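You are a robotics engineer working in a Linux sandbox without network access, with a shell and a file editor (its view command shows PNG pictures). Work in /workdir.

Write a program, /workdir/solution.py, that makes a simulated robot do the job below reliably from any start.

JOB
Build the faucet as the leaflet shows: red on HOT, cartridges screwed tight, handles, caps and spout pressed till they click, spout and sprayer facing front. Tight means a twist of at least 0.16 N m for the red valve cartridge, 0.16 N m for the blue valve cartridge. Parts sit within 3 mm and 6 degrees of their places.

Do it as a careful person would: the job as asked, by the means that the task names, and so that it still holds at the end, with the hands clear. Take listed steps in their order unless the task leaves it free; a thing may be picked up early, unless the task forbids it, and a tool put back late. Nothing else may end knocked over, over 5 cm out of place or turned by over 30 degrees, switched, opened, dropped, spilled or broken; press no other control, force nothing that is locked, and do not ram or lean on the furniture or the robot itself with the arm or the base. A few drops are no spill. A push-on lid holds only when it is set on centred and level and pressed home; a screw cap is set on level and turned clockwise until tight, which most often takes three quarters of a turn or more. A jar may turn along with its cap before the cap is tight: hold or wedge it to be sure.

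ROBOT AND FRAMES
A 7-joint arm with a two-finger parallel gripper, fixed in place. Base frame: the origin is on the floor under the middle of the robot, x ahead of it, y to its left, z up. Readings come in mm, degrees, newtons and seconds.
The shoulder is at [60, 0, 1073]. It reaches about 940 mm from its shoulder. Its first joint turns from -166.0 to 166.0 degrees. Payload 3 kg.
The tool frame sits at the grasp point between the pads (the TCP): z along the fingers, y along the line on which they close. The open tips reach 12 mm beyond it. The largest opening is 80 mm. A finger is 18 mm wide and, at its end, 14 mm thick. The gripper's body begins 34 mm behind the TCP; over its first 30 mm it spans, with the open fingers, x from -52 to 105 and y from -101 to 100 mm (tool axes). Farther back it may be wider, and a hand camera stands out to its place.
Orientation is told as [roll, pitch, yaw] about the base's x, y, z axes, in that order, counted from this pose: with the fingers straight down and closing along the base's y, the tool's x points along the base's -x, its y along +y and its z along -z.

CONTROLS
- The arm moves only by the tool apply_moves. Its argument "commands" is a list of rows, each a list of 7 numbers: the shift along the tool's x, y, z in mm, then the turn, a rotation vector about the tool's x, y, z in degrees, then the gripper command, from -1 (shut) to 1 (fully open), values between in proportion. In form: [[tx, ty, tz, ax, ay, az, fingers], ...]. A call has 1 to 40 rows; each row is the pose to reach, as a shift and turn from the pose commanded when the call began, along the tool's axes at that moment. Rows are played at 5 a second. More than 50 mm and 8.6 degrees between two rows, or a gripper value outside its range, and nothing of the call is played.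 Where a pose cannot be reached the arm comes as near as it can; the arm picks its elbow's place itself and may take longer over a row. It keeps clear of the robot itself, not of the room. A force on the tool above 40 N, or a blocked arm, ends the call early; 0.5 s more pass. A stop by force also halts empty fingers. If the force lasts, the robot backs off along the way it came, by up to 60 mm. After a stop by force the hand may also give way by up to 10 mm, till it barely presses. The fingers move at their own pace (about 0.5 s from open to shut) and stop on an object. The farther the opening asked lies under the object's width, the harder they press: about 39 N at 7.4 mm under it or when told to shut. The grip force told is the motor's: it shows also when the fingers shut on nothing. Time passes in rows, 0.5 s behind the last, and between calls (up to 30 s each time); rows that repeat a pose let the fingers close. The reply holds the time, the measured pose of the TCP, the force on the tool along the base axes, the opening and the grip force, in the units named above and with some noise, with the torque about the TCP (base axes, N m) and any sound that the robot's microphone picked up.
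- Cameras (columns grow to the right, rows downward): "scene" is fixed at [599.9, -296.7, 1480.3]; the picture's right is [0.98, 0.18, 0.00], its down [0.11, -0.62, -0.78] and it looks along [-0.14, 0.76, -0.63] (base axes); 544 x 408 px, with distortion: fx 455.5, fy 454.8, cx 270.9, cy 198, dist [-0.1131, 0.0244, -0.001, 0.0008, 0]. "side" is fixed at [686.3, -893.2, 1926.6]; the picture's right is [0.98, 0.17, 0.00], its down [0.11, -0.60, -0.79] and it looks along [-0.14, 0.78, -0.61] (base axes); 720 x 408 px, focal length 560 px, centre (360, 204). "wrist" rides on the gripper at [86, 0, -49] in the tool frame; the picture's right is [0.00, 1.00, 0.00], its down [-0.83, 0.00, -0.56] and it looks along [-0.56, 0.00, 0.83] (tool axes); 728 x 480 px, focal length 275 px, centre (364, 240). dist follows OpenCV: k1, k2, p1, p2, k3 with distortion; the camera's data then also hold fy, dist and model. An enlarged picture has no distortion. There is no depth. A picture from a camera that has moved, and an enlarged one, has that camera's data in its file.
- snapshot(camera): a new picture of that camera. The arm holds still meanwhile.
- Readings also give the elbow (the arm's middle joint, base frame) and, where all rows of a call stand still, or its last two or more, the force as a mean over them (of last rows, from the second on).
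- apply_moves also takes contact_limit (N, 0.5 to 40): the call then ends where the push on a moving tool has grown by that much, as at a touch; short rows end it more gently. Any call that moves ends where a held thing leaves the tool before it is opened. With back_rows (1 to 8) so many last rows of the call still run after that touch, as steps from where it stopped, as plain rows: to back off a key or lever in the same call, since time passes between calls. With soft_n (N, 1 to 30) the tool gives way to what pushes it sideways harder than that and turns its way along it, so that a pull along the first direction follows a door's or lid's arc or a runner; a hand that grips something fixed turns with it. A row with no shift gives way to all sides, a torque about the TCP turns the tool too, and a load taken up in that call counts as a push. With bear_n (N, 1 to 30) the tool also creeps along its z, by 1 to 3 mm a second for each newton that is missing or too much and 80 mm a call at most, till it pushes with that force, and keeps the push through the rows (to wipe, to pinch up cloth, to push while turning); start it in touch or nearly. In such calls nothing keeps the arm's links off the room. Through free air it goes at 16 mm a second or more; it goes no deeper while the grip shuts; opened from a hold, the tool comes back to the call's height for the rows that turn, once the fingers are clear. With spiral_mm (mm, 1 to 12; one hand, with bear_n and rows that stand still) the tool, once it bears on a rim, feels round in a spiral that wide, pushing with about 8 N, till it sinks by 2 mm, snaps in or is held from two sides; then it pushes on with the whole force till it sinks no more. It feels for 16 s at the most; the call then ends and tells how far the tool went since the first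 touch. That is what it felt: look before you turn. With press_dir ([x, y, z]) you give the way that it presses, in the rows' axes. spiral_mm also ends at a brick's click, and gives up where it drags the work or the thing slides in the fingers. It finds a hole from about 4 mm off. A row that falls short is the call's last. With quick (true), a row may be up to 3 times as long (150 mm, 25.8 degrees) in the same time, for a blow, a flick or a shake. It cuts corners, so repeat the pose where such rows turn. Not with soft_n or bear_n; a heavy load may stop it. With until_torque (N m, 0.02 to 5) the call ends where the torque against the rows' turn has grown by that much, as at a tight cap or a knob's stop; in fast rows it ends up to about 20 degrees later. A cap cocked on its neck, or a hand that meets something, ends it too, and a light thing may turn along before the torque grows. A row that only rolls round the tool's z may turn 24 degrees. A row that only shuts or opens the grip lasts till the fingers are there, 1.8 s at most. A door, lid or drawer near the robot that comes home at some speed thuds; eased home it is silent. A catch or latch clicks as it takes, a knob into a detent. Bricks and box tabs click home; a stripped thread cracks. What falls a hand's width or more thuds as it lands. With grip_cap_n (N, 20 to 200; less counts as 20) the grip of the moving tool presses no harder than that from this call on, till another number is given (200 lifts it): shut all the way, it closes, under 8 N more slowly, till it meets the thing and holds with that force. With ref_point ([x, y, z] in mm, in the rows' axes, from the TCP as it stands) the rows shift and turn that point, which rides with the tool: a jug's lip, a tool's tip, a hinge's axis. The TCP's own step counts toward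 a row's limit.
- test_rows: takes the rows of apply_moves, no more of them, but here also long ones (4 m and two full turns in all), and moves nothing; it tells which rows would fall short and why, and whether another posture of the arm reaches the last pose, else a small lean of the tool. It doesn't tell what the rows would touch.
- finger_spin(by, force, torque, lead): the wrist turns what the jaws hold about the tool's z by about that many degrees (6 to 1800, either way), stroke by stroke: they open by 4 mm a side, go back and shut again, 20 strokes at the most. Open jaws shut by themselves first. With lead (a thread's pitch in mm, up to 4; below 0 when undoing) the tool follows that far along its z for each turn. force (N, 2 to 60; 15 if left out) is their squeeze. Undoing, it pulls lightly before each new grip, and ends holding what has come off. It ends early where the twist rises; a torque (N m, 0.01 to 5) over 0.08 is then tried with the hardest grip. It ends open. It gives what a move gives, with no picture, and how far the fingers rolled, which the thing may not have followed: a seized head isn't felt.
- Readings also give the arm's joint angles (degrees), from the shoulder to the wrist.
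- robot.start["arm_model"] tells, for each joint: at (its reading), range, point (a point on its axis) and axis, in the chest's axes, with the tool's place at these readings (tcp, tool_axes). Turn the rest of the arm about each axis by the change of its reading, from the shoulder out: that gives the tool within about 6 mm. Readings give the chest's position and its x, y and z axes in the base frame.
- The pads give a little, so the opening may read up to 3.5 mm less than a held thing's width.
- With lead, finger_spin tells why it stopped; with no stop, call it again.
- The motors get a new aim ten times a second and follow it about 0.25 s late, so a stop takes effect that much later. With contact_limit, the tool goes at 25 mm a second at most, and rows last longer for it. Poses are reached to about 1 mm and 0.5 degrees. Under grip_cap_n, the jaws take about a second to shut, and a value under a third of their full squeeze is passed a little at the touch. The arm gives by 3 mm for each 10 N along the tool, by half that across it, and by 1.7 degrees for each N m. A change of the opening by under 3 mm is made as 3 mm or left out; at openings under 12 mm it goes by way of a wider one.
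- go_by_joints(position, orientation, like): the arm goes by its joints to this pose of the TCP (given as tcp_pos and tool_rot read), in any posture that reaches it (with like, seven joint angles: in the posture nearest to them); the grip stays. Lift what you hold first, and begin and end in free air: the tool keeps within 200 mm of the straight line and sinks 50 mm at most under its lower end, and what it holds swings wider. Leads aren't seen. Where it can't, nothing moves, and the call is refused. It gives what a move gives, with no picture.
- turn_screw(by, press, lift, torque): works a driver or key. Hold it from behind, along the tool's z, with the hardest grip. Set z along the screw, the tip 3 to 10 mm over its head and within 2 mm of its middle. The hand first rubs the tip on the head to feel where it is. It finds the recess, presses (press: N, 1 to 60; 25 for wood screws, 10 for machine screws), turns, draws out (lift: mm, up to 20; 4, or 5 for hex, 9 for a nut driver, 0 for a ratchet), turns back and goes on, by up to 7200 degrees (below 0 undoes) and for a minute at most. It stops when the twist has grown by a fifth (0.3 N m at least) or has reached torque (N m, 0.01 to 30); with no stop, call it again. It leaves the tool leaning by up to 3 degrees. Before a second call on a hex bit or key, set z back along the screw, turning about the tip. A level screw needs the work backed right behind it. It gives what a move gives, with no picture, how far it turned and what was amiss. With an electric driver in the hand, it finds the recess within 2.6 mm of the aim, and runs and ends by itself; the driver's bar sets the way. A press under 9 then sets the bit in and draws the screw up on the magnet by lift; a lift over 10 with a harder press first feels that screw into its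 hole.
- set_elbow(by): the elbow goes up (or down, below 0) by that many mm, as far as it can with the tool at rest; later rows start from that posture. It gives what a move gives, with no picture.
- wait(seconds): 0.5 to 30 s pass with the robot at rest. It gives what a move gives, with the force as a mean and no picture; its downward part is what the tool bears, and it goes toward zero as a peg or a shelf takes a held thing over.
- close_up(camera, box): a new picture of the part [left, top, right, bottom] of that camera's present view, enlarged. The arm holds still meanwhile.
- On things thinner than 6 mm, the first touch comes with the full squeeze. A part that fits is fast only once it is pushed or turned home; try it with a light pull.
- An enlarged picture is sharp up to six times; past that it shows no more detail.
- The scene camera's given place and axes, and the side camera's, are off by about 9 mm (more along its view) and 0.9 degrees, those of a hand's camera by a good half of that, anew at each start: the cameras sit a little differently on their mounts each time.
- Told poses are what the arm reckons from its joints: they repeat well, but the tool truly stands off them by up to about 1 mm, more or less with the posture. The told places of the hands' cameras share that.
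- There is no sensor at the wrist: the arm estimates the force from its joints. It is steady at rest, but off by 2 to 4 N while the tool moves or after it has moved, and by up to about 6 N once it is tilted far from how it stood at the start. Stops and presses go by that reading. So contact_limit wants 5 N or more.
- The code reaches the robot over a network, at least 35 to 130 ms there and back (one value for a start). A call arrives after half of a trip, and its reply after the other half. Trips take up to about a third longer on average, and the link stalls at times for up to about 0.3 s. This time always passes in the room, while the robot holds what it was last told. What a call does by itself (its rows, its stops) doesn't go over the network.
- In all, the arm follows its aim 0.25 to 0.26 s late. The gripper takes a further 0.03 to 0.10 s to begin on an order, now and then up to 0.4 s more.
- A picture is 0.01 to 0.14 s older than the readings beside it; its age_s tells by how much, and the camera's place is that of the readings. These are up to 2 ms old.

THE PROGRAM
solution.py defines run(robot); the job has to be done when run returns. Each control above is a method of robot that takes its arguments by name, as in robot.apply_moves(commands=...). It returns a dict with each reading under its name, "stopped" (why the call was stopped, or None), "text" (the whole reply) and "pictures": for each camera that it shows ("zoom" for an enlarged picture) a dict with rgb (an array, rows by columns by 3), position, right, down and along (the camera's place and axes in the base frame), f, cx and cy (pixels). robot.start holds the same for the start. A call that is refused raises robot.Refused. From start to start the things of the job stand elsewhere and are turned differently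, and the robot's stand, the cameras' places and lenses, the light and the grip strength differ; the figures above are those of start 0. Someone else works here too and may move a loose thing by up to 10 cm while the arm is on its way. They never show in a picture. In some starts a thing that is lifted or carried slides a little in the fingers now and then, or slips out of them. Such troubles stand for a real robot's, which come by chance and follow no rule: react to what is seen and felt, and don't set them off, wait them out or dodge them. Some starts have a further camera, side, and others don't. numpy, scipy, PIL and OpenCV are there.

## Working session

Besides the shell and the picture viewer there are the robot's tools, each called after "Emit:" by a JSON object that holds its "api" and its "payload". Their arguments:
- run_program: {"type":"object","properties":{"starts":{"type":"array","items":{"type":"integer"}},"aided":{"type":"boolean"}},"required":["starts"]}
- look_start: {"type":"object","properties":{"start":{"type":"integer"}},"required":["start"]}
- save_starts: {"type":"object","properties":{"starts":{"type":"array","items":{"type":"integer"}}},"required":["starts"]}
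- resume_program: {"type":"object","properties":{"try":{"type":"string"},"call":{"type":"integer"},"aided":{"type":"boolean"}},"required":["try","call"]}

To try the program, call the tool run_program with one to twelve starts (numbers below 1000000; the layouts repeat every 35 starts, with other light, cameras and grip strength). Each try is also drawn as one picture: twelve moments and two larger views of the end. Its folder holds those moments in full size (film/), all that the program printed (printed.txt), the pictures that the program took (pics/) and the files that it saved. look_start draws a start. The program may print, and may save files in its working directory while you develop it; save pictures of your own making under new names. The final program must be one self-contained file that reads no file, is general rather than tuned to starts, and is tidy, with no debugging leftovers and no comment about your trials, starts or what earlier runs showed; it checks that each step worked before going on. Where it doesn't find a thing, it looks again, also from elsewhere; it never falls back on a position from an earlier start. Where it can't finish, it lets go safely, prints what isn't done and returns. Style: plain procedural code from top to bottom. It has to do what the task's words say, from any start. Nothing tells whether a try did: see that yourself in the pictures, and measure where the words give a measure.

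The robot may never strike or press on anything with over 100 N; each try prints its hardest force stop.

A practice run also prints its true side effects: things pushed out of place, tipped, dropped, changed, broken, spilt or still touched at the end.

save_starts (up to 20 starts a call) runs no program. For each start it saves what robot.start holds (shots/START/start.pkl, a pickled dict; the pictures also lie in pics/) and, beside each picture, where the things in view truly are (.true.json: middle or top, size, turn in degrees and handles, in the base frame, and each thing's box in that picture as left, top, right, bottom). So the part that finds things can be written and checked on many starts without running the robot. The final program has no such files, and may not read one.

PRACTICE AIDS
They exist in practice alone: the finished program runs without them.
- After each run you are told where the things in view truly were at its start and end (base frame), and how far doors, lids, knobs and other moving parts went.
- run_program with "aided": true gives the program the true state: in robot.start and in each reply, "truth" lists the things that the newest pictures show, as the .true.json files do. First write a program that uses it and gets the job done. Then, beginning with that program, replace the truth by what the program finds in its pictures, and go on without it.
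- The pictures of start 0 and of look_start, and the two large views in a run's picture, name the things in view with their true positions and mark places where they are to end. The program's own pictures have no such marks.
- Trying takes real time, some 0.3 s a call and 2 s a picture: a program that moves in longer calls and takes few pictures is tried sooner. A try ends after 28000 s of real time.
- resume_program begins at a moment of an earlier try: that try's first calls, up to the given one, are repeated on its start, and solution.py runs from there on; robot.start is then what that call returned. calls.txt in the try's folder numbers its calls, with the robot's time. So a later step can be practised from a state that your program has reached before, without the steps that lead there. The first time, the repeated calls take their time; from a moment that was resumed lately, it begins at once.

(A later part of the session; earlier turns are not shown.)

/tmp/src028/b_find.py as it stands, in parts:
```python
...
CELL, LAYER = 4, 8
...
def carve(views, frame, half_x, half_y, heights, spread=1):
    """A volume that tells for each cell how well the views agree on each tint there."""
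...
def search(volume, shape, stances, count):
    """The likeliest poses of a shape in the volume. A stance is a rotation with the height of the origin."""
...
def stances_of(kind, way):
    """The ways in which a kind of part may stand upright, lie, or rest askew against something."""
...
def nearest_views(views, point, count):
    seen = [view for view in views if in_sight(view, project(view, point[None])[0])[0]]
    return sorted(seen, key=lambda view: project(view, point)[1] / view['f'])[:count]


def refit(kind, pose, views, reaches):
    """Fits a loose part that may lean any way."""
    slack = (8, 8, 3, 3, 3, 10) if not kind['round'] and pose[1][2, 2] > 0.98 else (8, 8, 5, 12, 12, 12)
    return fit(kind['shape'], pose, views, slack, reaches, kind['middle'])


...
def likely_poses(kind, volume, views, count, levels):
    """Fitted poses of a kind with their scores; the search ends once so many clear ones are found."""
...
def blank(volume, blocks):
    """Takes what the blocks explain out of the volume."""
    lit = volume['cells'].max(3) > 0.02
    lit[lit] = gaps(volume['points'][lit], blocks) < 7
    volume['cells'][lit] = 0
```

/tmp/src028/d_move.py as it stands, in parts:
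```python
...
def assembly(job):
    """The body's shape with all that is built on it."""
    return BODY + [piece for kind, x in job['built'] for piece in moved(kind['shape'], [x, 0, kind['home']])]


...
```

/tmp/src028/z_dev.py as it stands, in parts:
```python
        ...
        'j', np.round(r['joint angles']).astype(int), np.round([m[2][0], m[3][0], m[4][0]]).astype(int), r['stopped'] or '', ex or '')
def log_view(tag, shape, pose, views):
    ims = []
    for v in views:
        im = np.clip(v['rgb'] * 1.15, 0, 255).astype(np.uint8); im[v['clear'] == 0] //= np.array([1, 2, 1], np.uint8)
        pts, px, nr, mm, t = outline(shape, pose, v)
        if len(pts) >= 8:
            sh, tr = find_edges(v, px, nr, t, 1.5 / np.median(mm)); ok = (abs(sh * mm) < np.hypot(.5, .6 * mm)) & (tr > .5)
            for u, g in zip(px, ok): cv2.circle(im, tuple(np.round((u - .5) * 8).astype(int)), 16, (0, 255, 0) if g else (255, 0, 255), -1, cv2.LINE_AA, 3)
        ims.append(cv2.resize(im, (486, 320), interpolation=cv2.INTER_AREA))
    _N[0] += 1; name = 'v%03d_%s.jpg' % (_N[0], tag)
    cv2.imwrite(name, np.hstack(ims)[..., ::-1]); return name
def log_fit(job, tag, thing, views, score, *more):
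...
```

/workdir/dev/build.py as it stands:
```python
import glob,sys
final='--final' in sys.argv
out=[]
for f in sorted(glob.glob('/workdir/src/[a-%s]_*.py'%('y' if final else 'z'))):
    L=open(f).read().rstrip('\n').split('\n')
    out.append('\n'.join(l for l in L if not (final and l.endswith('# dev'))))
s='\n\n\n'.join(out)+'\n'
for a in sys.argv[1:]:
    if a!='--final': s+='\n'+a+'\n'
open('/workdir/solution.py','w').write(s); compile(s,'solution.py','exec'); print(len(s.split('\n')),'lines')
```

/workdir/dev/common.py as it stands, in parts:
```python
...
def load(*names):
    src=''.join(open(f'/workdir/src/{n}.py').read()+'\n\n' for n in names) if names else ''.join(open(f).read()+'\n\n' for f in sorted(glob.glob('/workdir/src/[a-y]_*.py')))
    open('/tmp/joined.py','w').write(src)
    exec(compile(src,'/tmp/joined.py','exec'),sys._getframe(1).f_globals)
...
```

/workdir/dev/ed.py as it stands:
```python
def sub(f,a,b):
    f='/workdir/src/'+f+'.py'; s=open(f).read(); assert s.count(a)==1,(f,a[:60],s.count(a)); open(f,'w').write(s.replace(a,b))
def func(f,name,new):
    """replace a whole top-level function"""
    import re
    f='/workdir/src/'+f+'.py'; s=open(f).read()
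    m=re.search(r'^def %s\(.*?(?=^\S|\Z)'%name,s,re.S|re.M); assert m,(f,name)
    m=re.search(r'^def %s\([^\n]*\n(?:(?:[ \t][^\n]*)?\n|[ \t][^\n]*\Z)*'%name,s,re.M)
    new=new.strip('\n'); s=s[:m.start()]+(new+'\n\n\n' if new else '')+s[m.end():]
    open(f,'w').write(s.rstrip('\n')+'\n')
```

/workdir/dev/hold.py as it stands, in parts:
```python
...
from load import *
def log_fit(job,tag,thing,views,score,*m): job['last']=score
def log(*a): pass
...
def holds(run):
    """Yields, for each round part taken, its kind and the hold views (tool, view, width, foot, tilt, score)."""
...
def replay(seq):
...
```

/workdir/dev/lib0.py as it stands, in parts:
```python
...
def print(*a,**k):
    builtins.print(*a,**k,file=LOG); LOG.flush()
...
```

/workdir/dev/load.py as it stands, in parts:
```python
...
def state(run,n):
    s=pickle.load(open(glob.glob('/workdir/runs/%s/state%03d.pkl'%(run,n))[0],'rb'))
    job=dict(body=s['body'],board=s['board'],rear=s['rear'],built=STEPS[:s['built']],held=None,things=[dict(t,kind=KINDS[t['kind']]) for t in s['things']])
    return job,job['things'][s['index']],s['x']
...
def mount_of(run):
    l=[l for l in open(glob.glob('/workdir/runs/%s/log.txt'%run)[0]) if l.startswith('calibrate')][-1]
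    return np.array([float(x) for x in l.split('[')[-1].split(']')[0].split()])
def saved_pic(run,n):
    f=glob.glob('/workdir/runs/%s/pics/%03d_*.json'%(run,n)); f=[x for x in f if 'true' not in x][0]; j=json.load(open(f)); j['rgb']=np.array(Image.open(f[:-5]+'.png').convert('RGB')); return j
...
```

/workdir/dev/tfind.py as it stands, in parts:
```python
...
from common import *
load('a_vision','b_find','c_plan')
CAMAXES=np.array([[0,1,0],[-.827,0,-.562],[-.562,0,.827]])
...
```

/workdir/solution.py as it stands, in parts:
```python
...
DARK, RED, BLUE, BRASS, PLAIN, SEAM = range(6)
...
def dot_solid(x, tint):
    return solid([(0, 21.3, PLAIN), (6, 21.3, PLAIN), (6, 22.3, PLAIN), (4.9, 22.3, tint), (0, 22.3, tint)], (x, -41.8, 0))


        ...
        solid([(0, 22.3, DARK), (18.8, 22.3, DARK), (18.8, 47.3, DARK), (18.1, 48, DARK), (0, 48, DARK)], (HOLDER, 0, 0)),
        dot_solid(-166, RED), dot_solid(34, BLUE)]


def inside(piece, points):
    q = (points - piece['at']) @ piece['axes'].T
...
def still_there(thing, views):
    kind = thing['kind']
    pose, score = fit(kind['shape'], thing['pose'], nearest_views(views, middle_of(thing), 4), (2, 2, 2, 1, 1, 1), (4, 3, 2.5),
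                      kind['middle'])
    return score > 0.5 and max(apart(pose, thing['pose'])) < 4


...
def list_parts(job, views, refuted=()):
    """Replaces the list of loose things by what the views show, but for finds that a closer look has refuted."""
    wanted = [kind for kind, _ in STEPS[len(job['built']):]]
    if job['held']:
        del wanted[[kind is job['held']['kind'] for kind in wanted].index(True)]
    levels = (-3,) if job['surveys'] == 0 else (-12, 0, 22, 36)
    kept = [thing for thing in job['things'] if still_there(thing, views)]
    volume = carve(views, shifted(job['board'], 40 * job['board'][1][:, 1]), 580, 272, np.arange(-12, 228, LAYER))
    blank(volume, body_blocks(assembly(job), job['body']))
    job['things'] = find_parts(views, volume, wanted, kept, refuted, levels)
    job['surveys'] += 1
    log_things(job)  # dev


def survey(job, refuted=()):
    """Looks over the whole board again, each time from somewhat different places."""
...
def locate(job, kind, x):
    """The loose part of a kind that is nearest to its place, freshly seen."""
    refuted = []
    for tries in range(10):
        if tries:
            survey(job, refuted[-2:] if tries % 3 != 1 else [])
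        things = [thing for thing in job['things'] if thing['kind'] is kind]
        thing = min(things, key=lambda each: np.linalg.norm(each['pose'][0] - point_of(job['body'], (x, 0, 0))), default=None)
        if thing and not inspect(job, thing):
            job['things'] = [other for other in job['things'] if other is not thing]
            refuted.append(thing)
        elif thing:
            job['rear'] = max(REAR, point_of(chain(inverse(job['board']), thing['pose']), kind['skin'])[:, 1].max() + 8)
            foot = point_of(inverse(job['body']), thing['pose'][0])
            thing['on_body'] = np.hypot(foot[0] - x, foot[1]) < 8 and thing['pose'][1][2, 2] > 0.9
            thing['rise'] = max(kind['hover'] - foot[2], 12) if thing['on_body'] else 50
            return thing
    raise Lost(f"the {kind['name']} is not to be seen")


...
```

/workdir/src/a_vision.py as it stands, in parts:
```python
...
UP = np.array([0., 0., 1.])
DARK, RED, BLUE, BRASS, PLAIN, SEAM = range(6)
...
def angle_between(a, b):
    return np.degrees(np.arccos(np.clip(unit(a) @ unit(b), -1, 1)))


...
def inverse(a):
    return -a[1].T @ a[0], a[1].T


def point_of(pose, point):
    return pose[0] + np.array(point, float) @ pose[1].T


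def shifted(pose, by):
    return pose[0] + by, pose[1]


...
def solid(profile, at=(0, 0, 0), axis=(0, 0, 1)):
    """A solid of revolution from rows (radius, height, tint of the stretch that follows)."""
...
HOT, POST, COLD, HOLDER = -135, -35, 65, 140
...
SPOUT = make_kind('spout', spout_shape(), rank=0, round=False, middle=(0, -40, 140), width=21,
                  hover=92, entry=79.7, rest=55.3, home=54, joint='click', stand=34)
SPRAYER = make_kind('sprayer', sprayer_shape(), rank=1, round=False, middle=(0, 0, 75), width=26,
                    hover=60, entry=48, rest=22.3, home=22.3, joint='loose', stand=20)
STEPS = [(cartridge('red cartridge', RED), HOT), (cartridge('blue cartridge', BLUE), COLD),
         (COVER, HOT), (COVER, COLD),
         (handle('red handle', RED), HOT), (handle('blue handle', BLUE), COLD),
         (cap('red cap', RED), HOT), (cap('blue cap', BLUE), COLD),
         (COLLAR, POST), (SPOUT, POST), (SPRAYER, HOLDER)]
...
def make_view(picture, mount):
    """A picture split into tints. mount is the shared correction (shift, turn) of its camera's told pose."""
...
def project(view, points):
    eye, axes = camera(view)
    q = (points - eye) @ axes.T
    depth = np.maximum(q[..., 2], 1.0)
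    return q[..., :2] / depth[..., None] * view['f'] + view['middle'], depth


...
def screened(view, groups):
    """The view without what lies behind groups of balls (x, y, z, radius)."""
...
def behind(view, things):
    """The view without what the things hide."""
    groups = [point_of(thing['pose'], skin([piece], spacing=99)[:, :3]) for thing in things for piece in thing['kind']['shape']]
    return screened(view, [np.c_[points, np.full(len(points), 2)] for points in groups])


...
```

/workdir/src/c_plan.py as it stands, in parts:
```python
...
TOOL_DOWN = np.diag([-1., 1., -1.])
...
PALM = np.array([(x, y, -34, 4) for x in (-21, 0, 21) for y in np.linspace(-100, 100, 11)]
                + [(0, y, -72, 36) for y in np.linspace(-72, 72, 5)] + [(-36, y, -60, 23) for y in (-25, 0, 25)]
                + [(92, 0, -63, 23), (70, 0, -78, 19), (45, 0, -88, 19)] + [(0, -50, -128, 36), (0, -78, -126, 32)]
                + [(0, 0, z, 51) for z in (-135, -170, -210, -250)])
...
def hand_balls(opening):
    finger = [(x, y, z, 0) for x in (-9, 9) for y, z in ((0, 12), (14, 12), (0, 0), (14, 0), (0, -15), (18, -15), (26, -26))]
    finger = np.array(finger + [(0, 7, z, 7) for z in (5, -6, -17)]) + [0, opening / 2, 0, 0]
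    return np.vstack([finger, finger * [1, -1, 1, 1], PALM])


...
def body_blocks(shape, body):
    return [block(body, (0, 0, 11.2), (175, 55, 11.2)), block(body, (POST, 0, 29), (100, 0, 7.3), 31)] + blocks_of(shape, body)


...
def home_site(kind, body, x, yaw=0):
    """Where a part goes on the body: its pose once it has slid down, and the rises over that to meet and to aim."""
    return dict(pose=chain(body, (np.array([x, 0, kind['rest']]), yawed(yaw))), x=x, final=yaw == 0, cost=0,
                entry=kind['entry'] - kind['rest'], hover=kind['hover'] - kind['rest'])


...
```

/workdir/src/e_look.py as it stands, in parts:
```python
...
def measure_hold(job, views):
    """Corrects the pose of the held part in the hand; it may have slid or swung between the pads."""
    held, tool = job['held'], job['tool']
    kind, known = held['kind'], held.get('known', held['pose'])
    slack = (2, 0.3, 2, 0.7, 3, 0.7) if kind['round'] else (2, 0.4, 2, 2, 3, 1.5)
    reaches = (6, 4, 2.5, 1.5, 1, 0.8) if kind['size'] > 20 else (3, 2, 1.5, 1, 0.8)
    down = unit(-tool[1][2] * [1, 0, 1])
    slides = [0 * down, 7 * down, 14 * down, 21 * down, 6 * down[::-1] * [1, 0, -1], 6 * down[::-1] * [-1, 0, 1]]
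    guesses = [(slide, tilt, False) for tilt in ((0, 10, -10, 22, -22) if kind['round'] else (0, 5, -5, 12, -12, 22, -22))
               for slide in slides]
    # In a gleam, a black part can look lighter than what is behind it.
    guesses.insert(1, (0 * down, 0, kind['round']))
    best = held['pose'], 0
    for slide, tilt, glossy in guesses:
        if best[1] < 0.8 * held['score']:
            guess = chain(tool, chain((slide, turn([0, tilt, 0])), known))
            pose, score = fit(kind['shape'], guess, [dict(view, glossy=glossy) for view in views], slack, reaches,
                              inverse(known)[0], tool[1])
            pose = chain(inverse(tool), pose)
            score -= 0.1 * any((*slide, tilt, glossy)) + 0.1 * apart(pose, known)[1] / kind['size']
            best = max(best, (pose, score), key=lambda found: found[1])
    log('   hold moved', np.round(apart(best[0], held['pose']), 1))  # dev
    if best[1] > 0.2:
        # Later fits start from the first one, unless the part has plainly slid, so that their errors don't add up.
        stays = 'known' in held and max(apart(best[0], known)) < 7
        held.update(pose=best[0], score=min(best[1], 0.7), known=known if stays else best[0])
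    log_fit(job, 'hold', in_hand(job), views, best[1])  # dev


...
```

View /tmp/m.png

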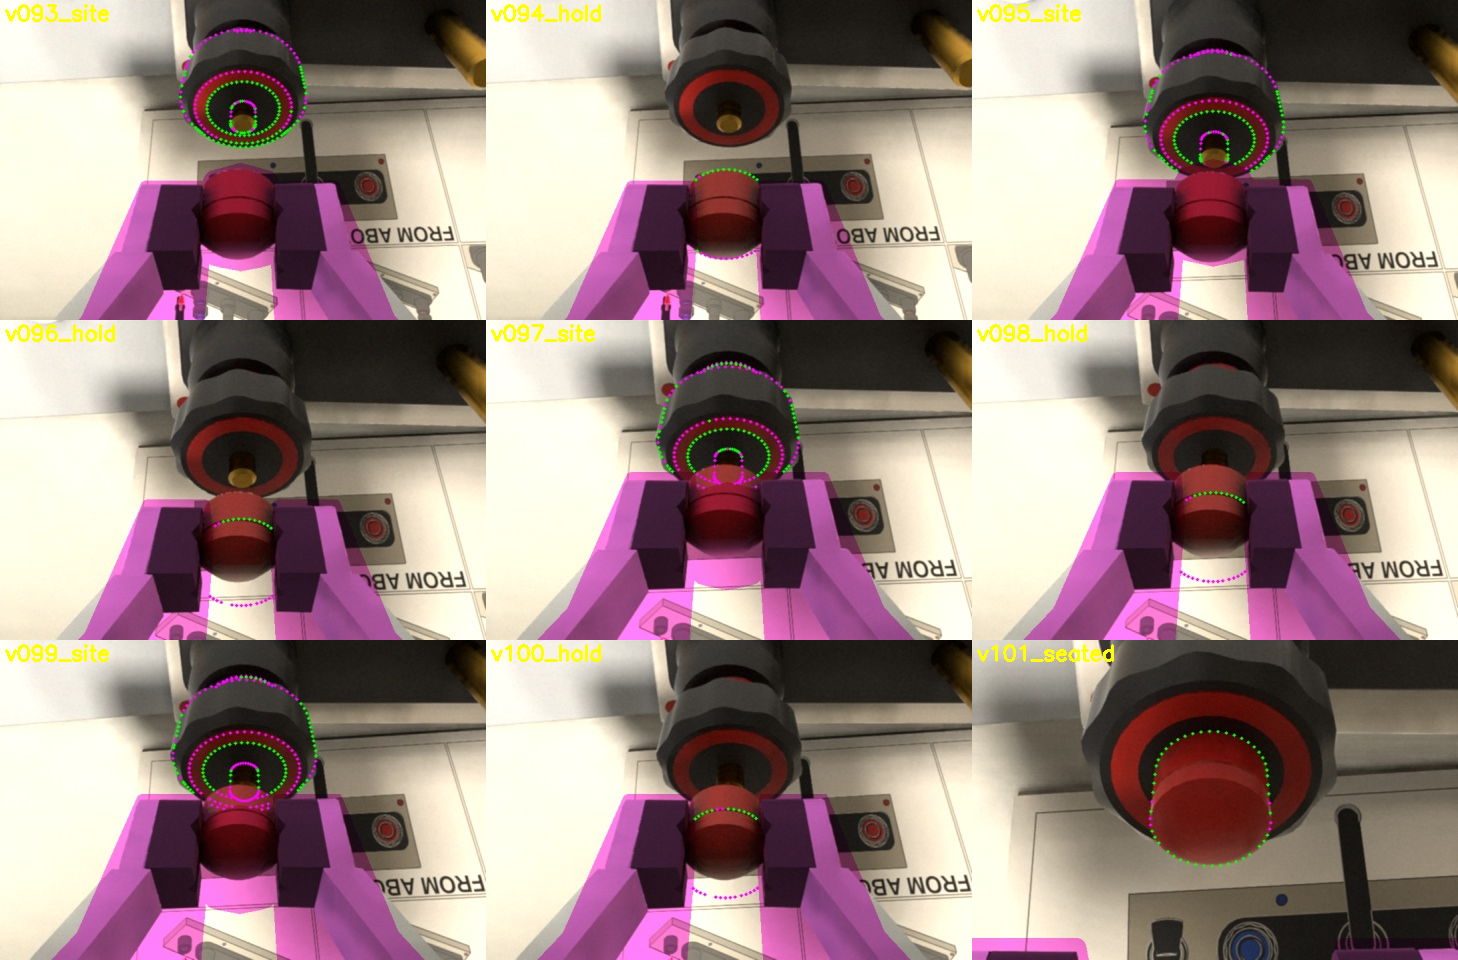

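```bash
cd /workdir; cat > /tmp/b.py <<'E'
import sys; sys.path.insert(0,'dev')
from hold import *
import load
exec(open('src/z_dev.py').read().split('def log_view')[1].split('def log_fit')[0].join(['def log_view','']).replace("_N[0] += 1; name = 'v%03d_%s.jpg' % (_N[0], tag)\n    cv2.imwrite(name, np.hstack(ims)[..., ::-1]); return name","return ims[0][...,::-1]"))
ims=[]
def lf(job,tag,thing,views,score,*m): job['last']=score; global cur; cur=log_view('',thing['kind']['shape'],thing['pose'],[dict(views[0],glossy=True)])
load.log_fit=lf
for run,tags in (('028_start45',('v081','v083','v085')),('028_start66',('v024','v026','v028'))):
    for seq in holds(run):
        if any(h['tag'] in tags for h in seq):
            ims.append(cv2.imread(glob.glob('runs/%s/%s_*'%(run,seq[0]['tag']))[0]))
            for h,s,mv,d in replay(seq):
                if h['tag']==tags[-1]: ims+= [cv2.imread(glob.glob('runs/%s/%s_*'%(run,h['tag']))[0]),cur]
cv2.imwrite('/tmp/m.png',np.vstack([np.hstack(ims[:3]),np.hstack(ims[3:6])]))
E
rm -f /tmp/m.png; python3 /tmp/b.py; grep -A22 "===== valve cover -135" <(grep -v "^      \." runs/028_start66/log.txt) | tail -12
```

```text
   site moved [0. 0. 0.] 0
   body stays 0.88 [0.5 0. ]
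   hold moved [0.3 0.1]
   v026_hold.jpg valve cover score 0.51 foot [320.1 568.9 862.8] tilt 0.2
   aim 13.5 0.2 30.0
   site moved [0. 0. 0.] 0
   body stays 0.83 [0.5 0. ]
   hold moved [0.2 0.1]
   v028_hold.jpg valve cover score 0.46 foot [320.6 568.2 849.6] tilt 0.2
   aim 0.8 0.2 31.0
   miss [0.3 0.4]
   sunk to -3.2 of 31.3
```

View /tmp/m.png

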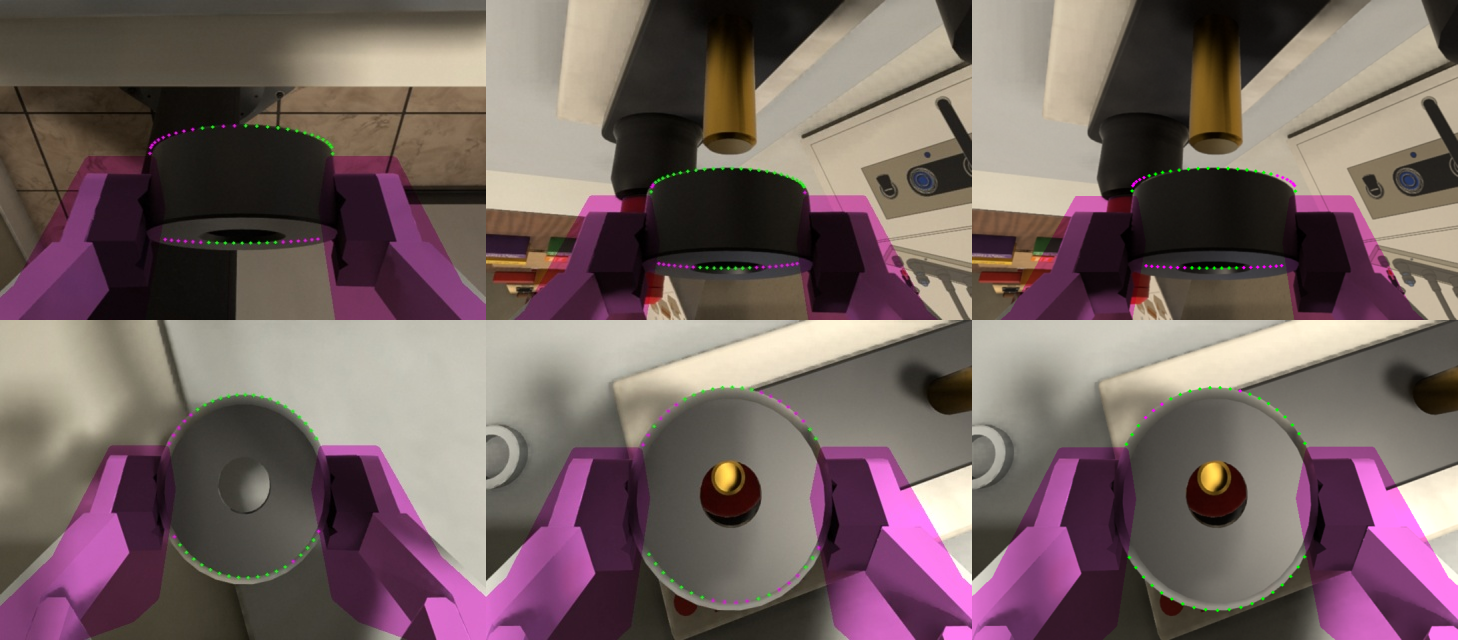

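```bash
cd /workdir; python3 - <<'E'
import sys; sys.path.insert(0,'dev')
from ed import *
sub('e_look',"    if best[1] > 0.2:\n","    if best[1] > (0.32 if kind['round'] else 0.2):\n")
E
cat > dev/surv.py <<'E'
import sys; sys.path.insert(0,'dev')
from load import *
def survey_views(run,which=-1):
    ns=sorted(int(f.split('/')[-1].split('_')[0]) for f in glob.glob('runs/%s/pics/*_wrist.json'%run))
    ns=ns[len(ns)+6*which:][:6]
    mount=mount_of(run); p0=json.load(open('runs/%s/pics/000_wrist.json'%run))
    lens=TOOL_DOWN.T@np.array([p0['right'],p0['down'],p0['along']]).T
    out=[]
    for n in ns:
        v=make_view(saved_pic(run,n),mount); rot=v['axes'].T@lens.T; tool=v['place']-rot@[86,0,-49],rot
        balls=hand_balls(80)+[0,0,0,.7]; f=balls[:-len(PALM)]
        groups=[f[(f[:,1]*s>0)&(abs(f[:,2]-z)<16)] for s in (1,-1) for z in (0,-25)]
        out.append(screened(v,[np.c_[point_of(tool,g[:,:3]),g[:,3]] for g in groups]))
    return out
def last_state(run):
    return state(run,int(sorted(glob.glob('runs/%s/state*.pkl'%run))[-1][-7:-4]))
if __name__=='__main__':
  ims=[]
  for run in sys.argv[1:]:
    job,thing,x=last_state(run); views=survey_views(run)
    if run=='027_start0': job['built']=STEPS[:9]
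    volume = carve(views, shifted(job['board'], 40 * job['board'][1][:, 1]), 580, 272, np.arange(-12, 228, LAYER))
    a=volume['cells'][...,0].copy()
    blank(volume, body_blocks(assembly(job), job['body']))
    st=[(rot,h+l) for rot,h in stances_of(SPRAYER,'upright') for l in (-12,0,22,36)]
    print(run)
    for g in search(volume,SPRAYER['shape'],st,12):
        p,s=refit(SPRAYER,g,nearest_views(views,point_of(g,SPRAYER['middle']),4),(12,9,6,4,3,2.5))
        print('  ',point_of(inverse(job['body']),g[0]).round(),point_of(inverse(job['body']),p[0]).round(),round(s,2))
    home=home_site(SPRAYER,job['body'],HOLDER)['pose']
    print('  home',refit(SPRAYER,home,nearest_views(views,home[0],4),(12,9,6,4,3,2.5))[1])
    for v in nearest_views(views,home[0],4):
        px=project(v,home[0]+50*UP)[0].astype(int); im=cv2.copyMakeBorder(v['rgb'].astype(np.uint8),80,80,80,80,0)[px[1]:px[1]+160,px[0]:px[0]+160,::-1]
        ims.append(cv2.resize(im,None,fx=2,fy=2))
  cv2.imwrite('/tmp/m.png',np.vstack([np.hstack(ims[i:i+4]) for i in range(0,len(ims),4)]))
E
rm -f /tmp/m.png; python3 dev/surv.py 027_start0 027_start3 027_start31
```

```text
027_start0
   [-117.  -94.    0.] [-109.  -89.    6.] 0.2
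   [-119.  -93.    0.] [-121.  -90.   -0.] 0.16
   [-120.  -89.    0.] [-119.  -82.   -2.] 0.17
   [-117.  -86.    0.] [-120.  -78.   -5.] 0.14
   [-102.  -25.   22.] [-96. -22.  27.] 0.14
   [-99. -23.  22.] [-93. -22.  27.] 0.16
   [-114.  -93.   22.] [-109. -102.   23.] 0.14
   [-102.  -22.   22.] [-94. -25.  32.] 0.14
   [-101.  -31.   22.] [-95. -27.  32.] 0.15
   [-118.  -98.   36.] [-112. -104.   35.] 0.17
   [-116.  -97.   36.] [-114. -105.   43.] 0.17
   [-120.  -97.   36.] [-112. -104.   35.] 0.16
  home 0.41091548708055264Traceback (most recent call last):
  File "/workdir/dev/surv.py", line 34, in <module>
    ims.append(cv2.resize(im,None,fx=2,fy=2))
               ~~~~~~~~~~^^^^^^^^^^^^^^^^^^^
cv2.error: OpenCV(4.12.0) /io/opencv/modules/imgproc/src/resize.cpp:4208: error: (-215:Assertion failed) !ssize.empty() in function 'resize'
```

View /tmp/m.png

```text
The path /tmp/m.png does not exist. Please provide a valid path.
```

```bash
cd /workdir; sed -i 's/px=project(v,home\[0\]+50\*UP)\[0\].astype(int);/px=np.clip(project(v,home[0]+50*UP)[0].astype(int),0,[727,479]);/' dev/surv.py; rm -f /tmp/m.png; python3 dev/surv.py 027_start0 027_start3 027_start31 | tail -29
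```

```text
  home 0.41091548708055264
027_start3
   [-54. -38.  36.] [-52. -25.  36.] 0.15
   [-32. -34.  36.] [-36. -22.  28.] 0.14
   [-56. -38.  36.] [-51. -23.  28.] 0.14
   [-51. -41.  36.] [-60. -23.  31.] 0.14
   [-20. -37.  36.] [-19. -37.  37.] 0.11
   [-63. -34.  22.] [-64. -19.  22.] 0.15
   [-86. -24.  22.] [-90. -22.  12.] 0.09
   [-27. -34.  36.] [-28. -25.  35.] 0.14
   [-18. -37.  36.] [-17. -36.  39.] 0.14
   [-100.  -26.   22.] [-91. -19.  23.] 0.15
   [-107.  -31.   22.] [-108.  -13.   10.] 0.11
   [-125.  -41.   22.] [-126.  -34.   19.] 0.11
  home 0.4067234728498843
027_start31
   [-12. -28.  36.] [-12. -20.  26.] 0.15
   [  3. -21.  22.] [  6. -20.  24.] 0.12
   [-16. -35.  36.] [-11. -21.  42.] 0.21
   [-16. -33.  36.] [ -2. -21.  35.] 0.17
   [  2. -24.  22.] [ -0. -19.  21.] 0.12
   [-40. -35.  36.] [-41. -17.  35.] 0.21
   [-45. -32.  36.] [-43. -29.  30.] 0.18
   [-96. -22.  22.] [-95. -19.  24.] 0.11
   [-67. -26.  22.] [-56. -20.  26.] 0.12
   [  1. -26.  22.] [ -8. -18.  22.] 0.12
   [-70. -24.  22.] [-62. -19.  23.] 0.11
   [-97. -25.  22.] [-97. -15.  18.] 0.14
  home 0.16291185425963647
```

View /tmp/m.png

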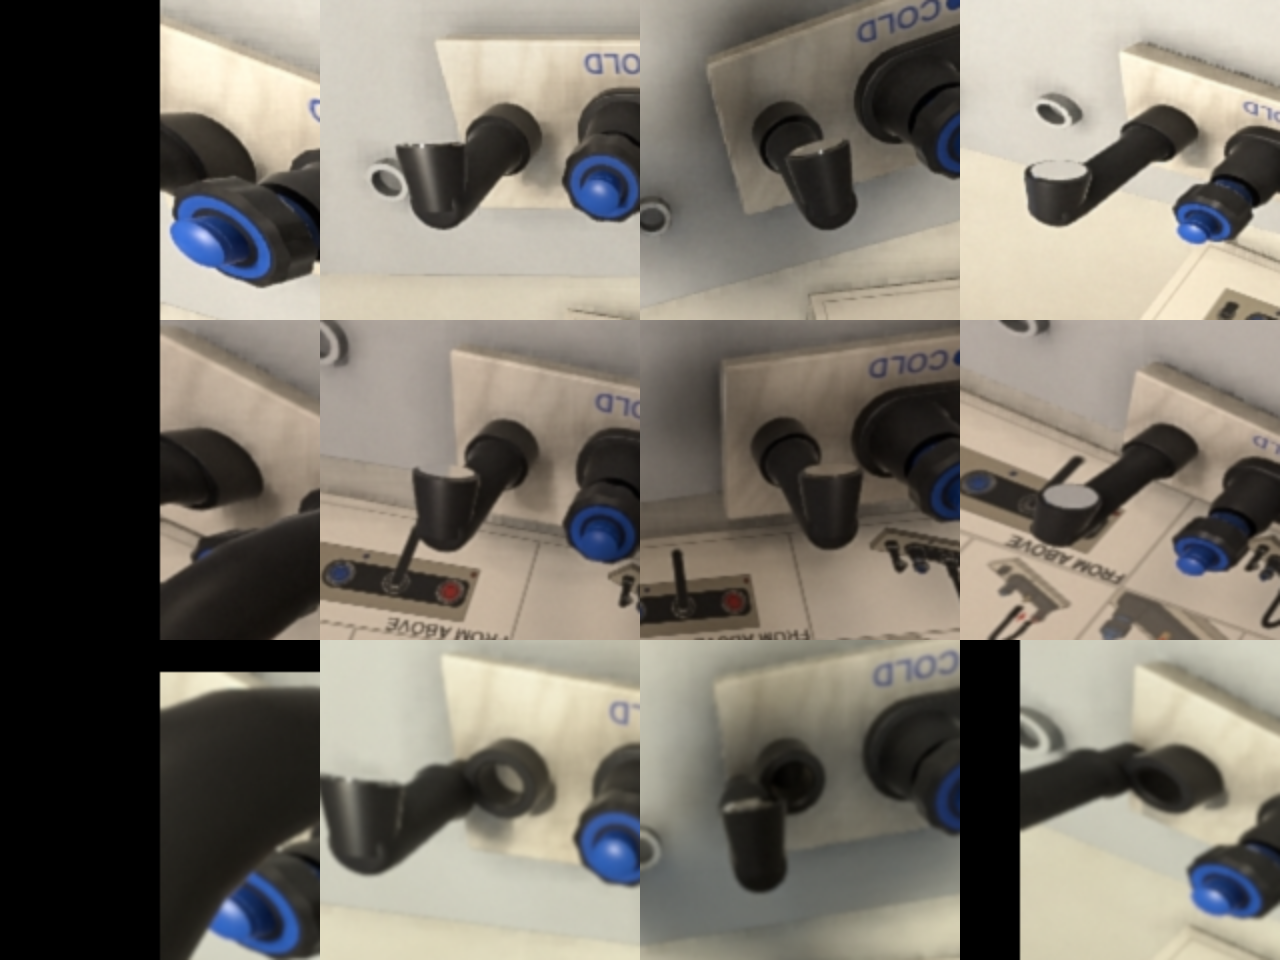

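```bash
cd /workdir; cat > /tmp/c.py <<'E'
import sys,time; sys.path.insert(0,'dev')
from surv import *
DECK=[solid([(0,22,DARK),(31,22,DARK),(31,36,DARK),(0,36,DARK)],(x,0,0)) for x in range(HOT,COLD+1,25)]
for run in sys.argv[1:]:
    job,thing,x=last_state(run); views=survey_views(run)
    if run=='027_start0': job['built']=STEPS[:9]
    t=time.time()
    bare=[behind(v,[dict(kind=dict(shape=assembly(job)+DECK),pose=job['body'])]) for v in views]
    volume = carve(bare, shifted(job['board'], 40 * job['board'][1][:, 1]), 580, 272, np.arange(-12, 228, LAYER))
    blank(volume, body_blocks(assembly(job), job['body']))
    print(run,time.time()-t)
    for kind in [SPRAYER]+[SPOUT]*(run=='027_start0'):
      for name,vs in (('bare',bare),('whole',views)):
        f=sorted(likely_poses(kind,volume,vs,1,(-12,0,22,36)),key=lambda f:-f[1])[:3]
        print('  ',kind['name'],name,[(point_of(inverse(job['body']),p[0]).round().tolist(),round(angle_between(p[1][:,2],UP)),round(float(s),2)) for p,s in f],round(time.time()-t))
E
python3 /tmp/c.py 027_start0 027_start3 027_start31
```

```text
027_start0 0.7848465442657471
   sprayer bare [([244.0, -262.0, 25.0], 85, 0.37), ([-18.0, 226.0, 45.0], 89, 0.36)] 10
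   sprayer whole [([244.0, -262.0, 25.0], 85, 0.37), ([-18.0, 226.0, 45.0], 89, 0.36)] 18
   spout bare [] 35
   spout whole [] 54
027_start3 0.8159453868865967
   sprayer bare [([137.0, -1.0, 31.0], 2, 0.36), ([184.0, 110.0, 45.0], 92, 0.36)] 10
   sprayer whole [([184.0, 110.0, 45.0], 92, 0.36)] 20
027_start31 0.8268418312072754
   sprayer bare [([167.0, 7.0, 23.0], 1, 0.64), ([167.0, 7.0, 22.0], 1, 0.58), ([168.0, 7.0, 23.0], 1, 0.55)] 10
   sprayer whole [([167.0, 7.0, 23.0], 1, 0.57), ([168.0, 7.0, 22.0], 1, 0.53), ([168.0, 8.0, 23.0], 1, 0.5)] 20
```

```bash
cd /workdir; cat > /tmp/d.py <<'E'
import sys,time; sys.path.insert(0,'dev')
from surv import *
vs=survey_views('027_start0')
ims=[cv2.resize(v['rgb'].astype(np.uint8)[...,::-1],None,fx=.7,fy=.7,interpolation=cv2.INTER_AREA) for v in vs]
cv2.imwrite('/tmp/m.png',np.vstack([np.hstack(ims[:3]),np.hstack(ims[3:])]))
E
rm -f /tmp/m.png; python3 /tmp/d.py
```

```text
(no output)
```

View /tmp/m.png

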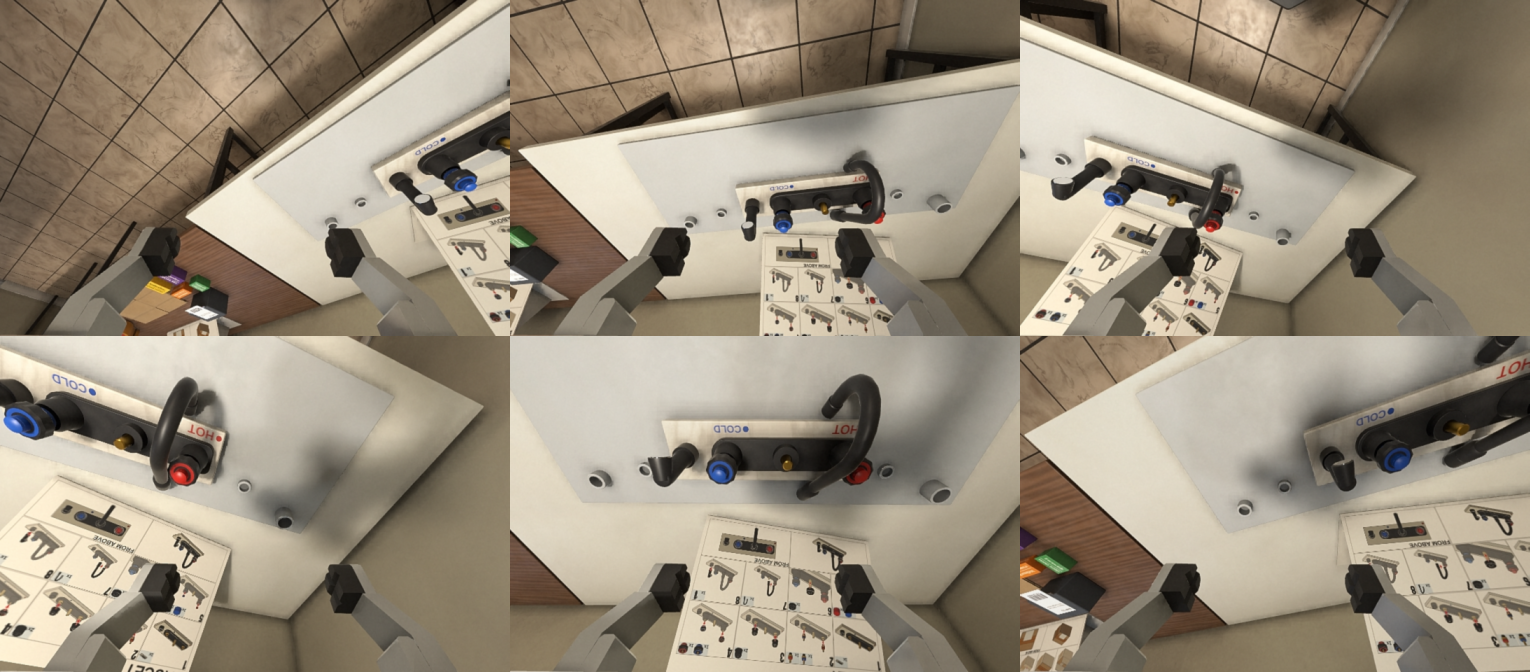

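```bash
cd /workdir; python3 - <<'E'
import sys; sys.path.insert(0,'dev')
from ed import *
sub('a_vision',"""        dot_solid(-166, RED), dot_solid(34, BLUE)]
""","""        dot_solid(-166, RED), dot_solid(34, BLUE)]
DECK = [solid([(0, 22.3, DARK), (31, 22.3, DARK), (31, 36.3, DARK), (0, 36.3, DARK)], (x, 0, 0))
        for x in range(HOT, COLD + 1, 25)]
""")
sub('e_look',"""    kept = [thing for thing in job['things'] if still_there(thing, views)]
""","""    kept = [thing for thing in job['things'] if still_there(thing, views)]
    if job['surveys'] and job['surveys'] % 2 == 0:
        # Every other time the dark assembly is left out of the views, since it can outweigh a dark part beside it.
        views = [behind(view, [dict(kind=dict(shape=assembly(job) + DECK), pose=job['body'])]) for view in views]
""")
sub('f_job',"""    for tries in range(10):
        if tries:
            survey(job, refuted[-2:] if tries % 3 != 1 else [])
""","""    for tries in range(11):
        if tries == 2:
            # A part that slipped out over its place may have fallen right onto it.
            job['things'].append(dict(kind=kind, pose=home_site(kind, job['body'], x)['pose'], score=0, rise=50))
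        elif tries:
            survey(job, refuted[-2:] if tries % 3 != 1 else [])
""")
E
python3 dev/build.py --final; awk '{ if (length($0)>125) print FILENAME": "FNR": "length($0)}' solution.py | wc -l; awk '{ if (length($0)>120) n++} END {print n}' solution.py; cat dev/inject.py; cat /tmp/x.py
```

```text
1711 lines
23
51
import random as _r
_RNG = _r.Random(); _DROPS = {}
def _drop(job):
    log('TROUBLE injected drop', job['held']['kind']['name'], in_hand(job)['pose'][0].round())
    name = job['held']['kind']['name']; job['held'] = None; w = job['opening']
    set_fingers(job, min(80, job['reading']['grip_width'] + 8)); play(job, [job['tool']] * 4); job['opening'] = 0
    raise Trouble('injected: ' + name)
def _due(job):
    key = len(job['built'])
    if key not in _DROPS:
        _DROPS[key] = _RNG.random() < (P_ROUND if job['held']['kind']['round'] else 1) and _RNG.choice(['lift', 'carry', 'carry'])
    return _DROPS[key]
_go = go
def go(job, pose, step=15, **options):
    if job['held'] and step == 8 and _due(job) == 'lift' and pose[0][2] > job['tool'][0][2] + 40:
        _DROPS[len(job['built'])] = False
        _go(job, shifted(job['tool'], _RNG.uniform(15, 50) * UP), 8); _drop(job)
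    return _go(job, pose, step, **options)
_travel = travel
def travel(job, goal):
    if job['held'] and _due(job):
        _DROPS[len(job['built'])] = False
        poses = plan_route(job['tool'], job['reading']['joint angles'][6], goal, load_balls(job), obstacles(job), True)
        follow(job, poses[:max(1, int(len(poses) * _RNG.random()))]); _drop(job)
    return _travel(job, goal)
_log_things = log_things
def log_things(job):
    _log_things(job)
    built = [k['name'] for k, _ in job['built']]
    for t in job['robot'].snapshot(camera='scene').get('truth', []):
        log('  truth', {k: v for k, v in t.items() if k not in ('box', 'handles')})
P_ROUND = 0.15
P_ROUND = 0
_RNG.choice = lambda a: 'carry'
_build = build
def build(job, kind, x):
    try:
        _build(job, kind, x)
    except (Trouble, Lost) as why:
        if kind is not SPOUT or job['held']: raise
        print('spout failed:', why); job['built'].append((kind, x))
```

```bash
cd /workdir; for f in src/[a-f]_*.py; do awk -v f=$(basename $f .py) '{ if (length($0)>120 && $0 !~ /# dev$/) print f":"FNR":"$0}' $f; done; python3 - <<'E'
import ast,re
s=open('/workdir/solution.py').read(); t=ast.parse(s)
names=[n.name for n in t.body if isinstance(n,(ast.FunctionDef,ast.ClassDef))]+[x.id for n in t.body if isinstance(n,ast.Assign) for tg in n.targets for x in ast.walk(tg) if isinstance(x,ast.Name)]
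print('unused',[n for n in names if len(re.findall(r'\b%s\b'%n,s))<2])
for f in t.body:
    if isinstance(f,ast.FunctionDef):
        st={x.id for x in ast.walk(f) if isinstance(x,ast.Name) and isinstance(x.ctx,ast.Store)}|{a.arg for a in f.args.args}
        ld={x.id for x in ast.walk(f) if isinstance(x,ast.Name) and isinstance(x.ctx,ast.Load)}
        if st-ld-{'_'}: print(f.name,'unused locals',st-ld-{'_'})
        if st&set(names): print(f.name,'shadows',st&set(names))
E
```

```text
a_vision:114:    shape = [solid([(0, 0, DARK), (14.8, 0, DARK), (14.8, 50.7, DARK), (10.1, 54.7, DARK), (10.1, 151, SEAM), (0, 151, SEAM)]),
a_vision:120:        shape.append(solid([(0, 0, SEAM), (10.1, 0, DARK), (10.1, length, SEAM), (0, length, SEAM)], arc_point(angle), run))
a_vision:125:    return [solid([(0, 0, DARK), (9.4, 0, DARK), (10.4, 1, DARK), (10.4, 25.7, DARK), (14.7, 25.7, DARK), (14.7, 30.9, DARK),
a_vision:137:    return solid([(0, 21.3, PLAIN), (6, 21.3, PLAIN), (6, 22.3, PLAIN), (4.9, 22.3, tint), (0, 22.3, tint)], (x, -41.8, 0))
a_vision:143:        solid([(0, 36.3, PLAIN), (7.7, 36.3, BRASS), (7.7, 78.7, BRASS), (6.7, 79.7, BRASS), (0, 79.7, BRASS)], (POST, 0, 0)),
a_vision:144:        solid([(0, 22.3, DARK), (18.8, 22.3, DARK), (18.8, 47.3, DARK), (18.1, 48, DARK), (0, 48, DARK)], (HOLDER, 0, 0)),
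a_vision:266:    groups = [point_of(thing['pose'], skin([piece], spacing=99)[:, :3]) for thing in things for piece in thing['kind']['shape']]
a_vision:299:                rows.append(np.array([rs * c, rs * s, zs, runs[i, 0] * c, runs[i, 0] * s, runs[i, 1] + o, normals[i, 0] * c,
b_find:56:        levels = np.clip(np.round((rows[:, :3] @ rot[2] + height - volume['bottom']) / LAYER), 0, layers - 1).astype(int)
b_find:120:    rots = [yawed(yaw) @ turn([0, tilt, 0]) @ yawed(roll) for yaw, tilt, roll in product(range(0, 360, step), tilts, rolls)]
b_find:160:    pose, score = fit(kind['shape'], thing['pose'], nearest_views(views, middle_of(thing), 4), (2, 2, 2, 1, 1, 1), (4, 3, 2.5),
b_find:178:                 for pose, score in likely_poses(kind, volume, views, missing.count(kind['name']) + len(refuted), levels)]
c_plan:45:    finger = [(x, y, z, 0) for x in (-9, 9) for y, z in ((0, 12), (14, 12), (0, 0), (14, 0), (0, -15), (18, -15), (26, -26))]
c_plan:65:    return [block(body, (0, 0, 11.2), (175, 55, 11.2)), block(body, (POST, 0, 29), (100, 0, 7.3), 31)] + blocks_of(shape, body)
c_plan:119:    cost[able] += np.where(least < 0, np.inf, 2 * tight.sum(1) + 20 * tight.max(1, initial=0) + 150 * np.maximum(1.5 - least, 0))
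c_plan:130:    """Rows of tool poses all round a part's axis. A way is a lean, a skew about the fingers and how far aside and back."""
c_plan:144:    return [([backed((place, tube @ pointing(spin, lean)), back)], cost + abs(abs(lean) - 90) / 10 + abs(spin % 180 - 90) * 0.3 + back)
c_plan:171:        ways = product((-120, -105, -90, -75, -60, 60, 75, 90, 105, 120), {skew, -skew}, (-4, 0, 4), (width / 5, width / 5 + 3))
c_plan:201:    for back, up, weight in ((0, 0, 1), (APPROACH, 0, 0.3), (0, rise, 0.3), (APPROACH / 2, 0, 0.01), (0, rise / 2, 0.01)):
c_plan:204:        cost[left] += weight * strain(*stops, balls, blocks) + (80 * roofed(*stops, balls, blocks) if weight == 0.3 else 0)
c_plan:234:    merit = np.minimum(gaps(spots + 20 * UP, blocks[2:]), 100) - 0.1 * abs(np.array([radius_of(spot) for spot in spots]) - 560)
c_plan:242:            if gaps(points, blocks[2:]).min() > 15 and (abs(point_of(inverse(board), points))[:, :2] < [420, 165]).all():
c_plan:256:    later = np.min([site_costs(grips[0], site, blocks) + site['cost'] for site in then], 0) + grips[0]['own'] if then else 0
c_plan:263:            costs[open_rows] += site_costs(dict(grip, places=grip['places'][open_rows], rots=grip['rots'][open_rows]), site, blocks)
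c_plan:265:                best = dict(cost=costs.min(), grasp=grasp_of(grip, costs.argmin(), take[costs.argmin()].argmin()), site=site)
c_plan:274:    """The cheapest way to swing a tall part round in its stand; outcome gives the cost that follows from its new pose."""
c_plan:306:        count = int(np.ceil(max(np.linalg.norm((b - a)[:3]) / step, (abs(b - a)[3] + np.linalg.norm((b - a)[4:])) / 7.5)))
c_plan:315:        return strain_of(through([station, side, np.r_[side[:2], side[2] + 60, side[3:]], top], 12), balls, blocks).max()
c_plan:317:    steps = [np.r_[yawed(angle) @ [length, 0, 15], 0, 0, 0, 0] for length in (35, 70, 110) for angle in range(0, 360, 45)]
d_move:7:    job['snaps'] += sum('snap' in line or 'click' in line for line in reply['text'].splitlines() if line.startswith('heard'))
d_move:48:    return [(start[0] + share * (goal[0] - start[0]), start[1] @ turn(share * turn_of(start[1].T @ goal[1]))) for share in shares]
e_look:11:        half = np.clip(size * lens['f'] / depth * lens['frame'] / lens['frame'][1], lens['frame'] / 12, lens['frame'] / 2)
e_look:59:        poses = [(at_bearing(bearing, radius - lift / 3, height + lift), pointing(bearing, tilt)) for lift in (0, 50, 100, 170)]
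e_look:83:    pose, score = fit(BODY, body, views, (8, 8, 8, 0, 0, 2), (12, 10, 8, 5, 3, 2, 1.2, 1), mount_slack=(6, 6, 6, 0.6, 0.6, 0.6))
e_look:153:                   for piece in moved(plain(kind['shape']) if kind['joint'] == 'loose' else kind['shape'], [x, 0, kind['home']])]
e_look:159:    views = [behind(view, [dict(job['held'], pose=chain(view['tool'], job['held']['pose']))]) for view in views] if job['held'] else views
e_look:202:    for rival in {each['name']: each for each, _ in STEPS if each is not kind and abs(each['width'] - kind['width']) < 2}.values():
e_look:203:        guesses = [(point_of(pose, kind['middle']) - rot @ rival['middle'], rot) for rot in [pose[1]] + rots[:1 if score > 0.6 else None]]
e_look:231:    guesses = [(slide, tilt, False) for tilt in ((0, 10, -10, 22, -22) if kind['round'] else (0, 5, -5, 12, -12, 22, -22))
e_look:284:        if score > (0.15 if wide and kind['joint'] == 'loose' else 0.3) and np.hypot(*off[:2]) < 2.8 and abs(off[2]) < 2.6 and tilt < 5:
f_job:13:        thing = min(things, key=lambda each: np.linalg.norm(each['pose'][0] - point_of(job['body'], (x, 0, 0))), default=None)
f_job:27:    return not thing['kind']['round'] and thing['pose'][1][2, 2] > 0.98 and thing['pose'][0][2] < job['board'][0][2] + 10
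f_job:52:            plans.append(plan_swing(thing, blocks, lambda pose: 30 + plan_direct(job, dict(thing, pose=pose), x, blocks)['cost']))
f_job:107:    """Carries the held part over a site, extra higher than it is aimed from. Gives the tool pose at which it would rest there."""
f_job:151:    """Lets the held part down till it touches, feeling for the fit if told to, and tells whether it slid to its rest."""
f_job:176:    """Sets the held part at a site, presses it till it clicks where it has to, and lets go. Tells whether it clicked."""
f_job:208:            tight = tight + 1 if 'torque asked' in str(call(job, 'finger_spin', by=1200, force=15, torque=0.25, lead=2)) else 0
f_job:268:        goal = at_bearing(bearing_of(place), radius if place[2] > job['board'][0][2] + 110 else radius_of(place), place[2] + rise), rot
f_job:320:    job = dict(robot=robot, held=None, body=None, board=None, things=[], built=[], lenses={}, snaps=0, surveys=0, rear=REAR,
f_job:327:                                   middle=view['middle'], mount=view['mount'], frame=np.array(view['clear'].shape[::-1]))
f_job:337:        score = fit(BODY, job['body'], [view], (0,) * 6, (18, 14, 10, 6, 4, 2), mount_slack=(8, 8, 12, 0.9, 0.9, 0.9))[1]
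unused []
spout_shape shadows {'run'}
plan_move shadows {'take'}
note shadows {'line'}
measure_body unused locals {'score'}
```

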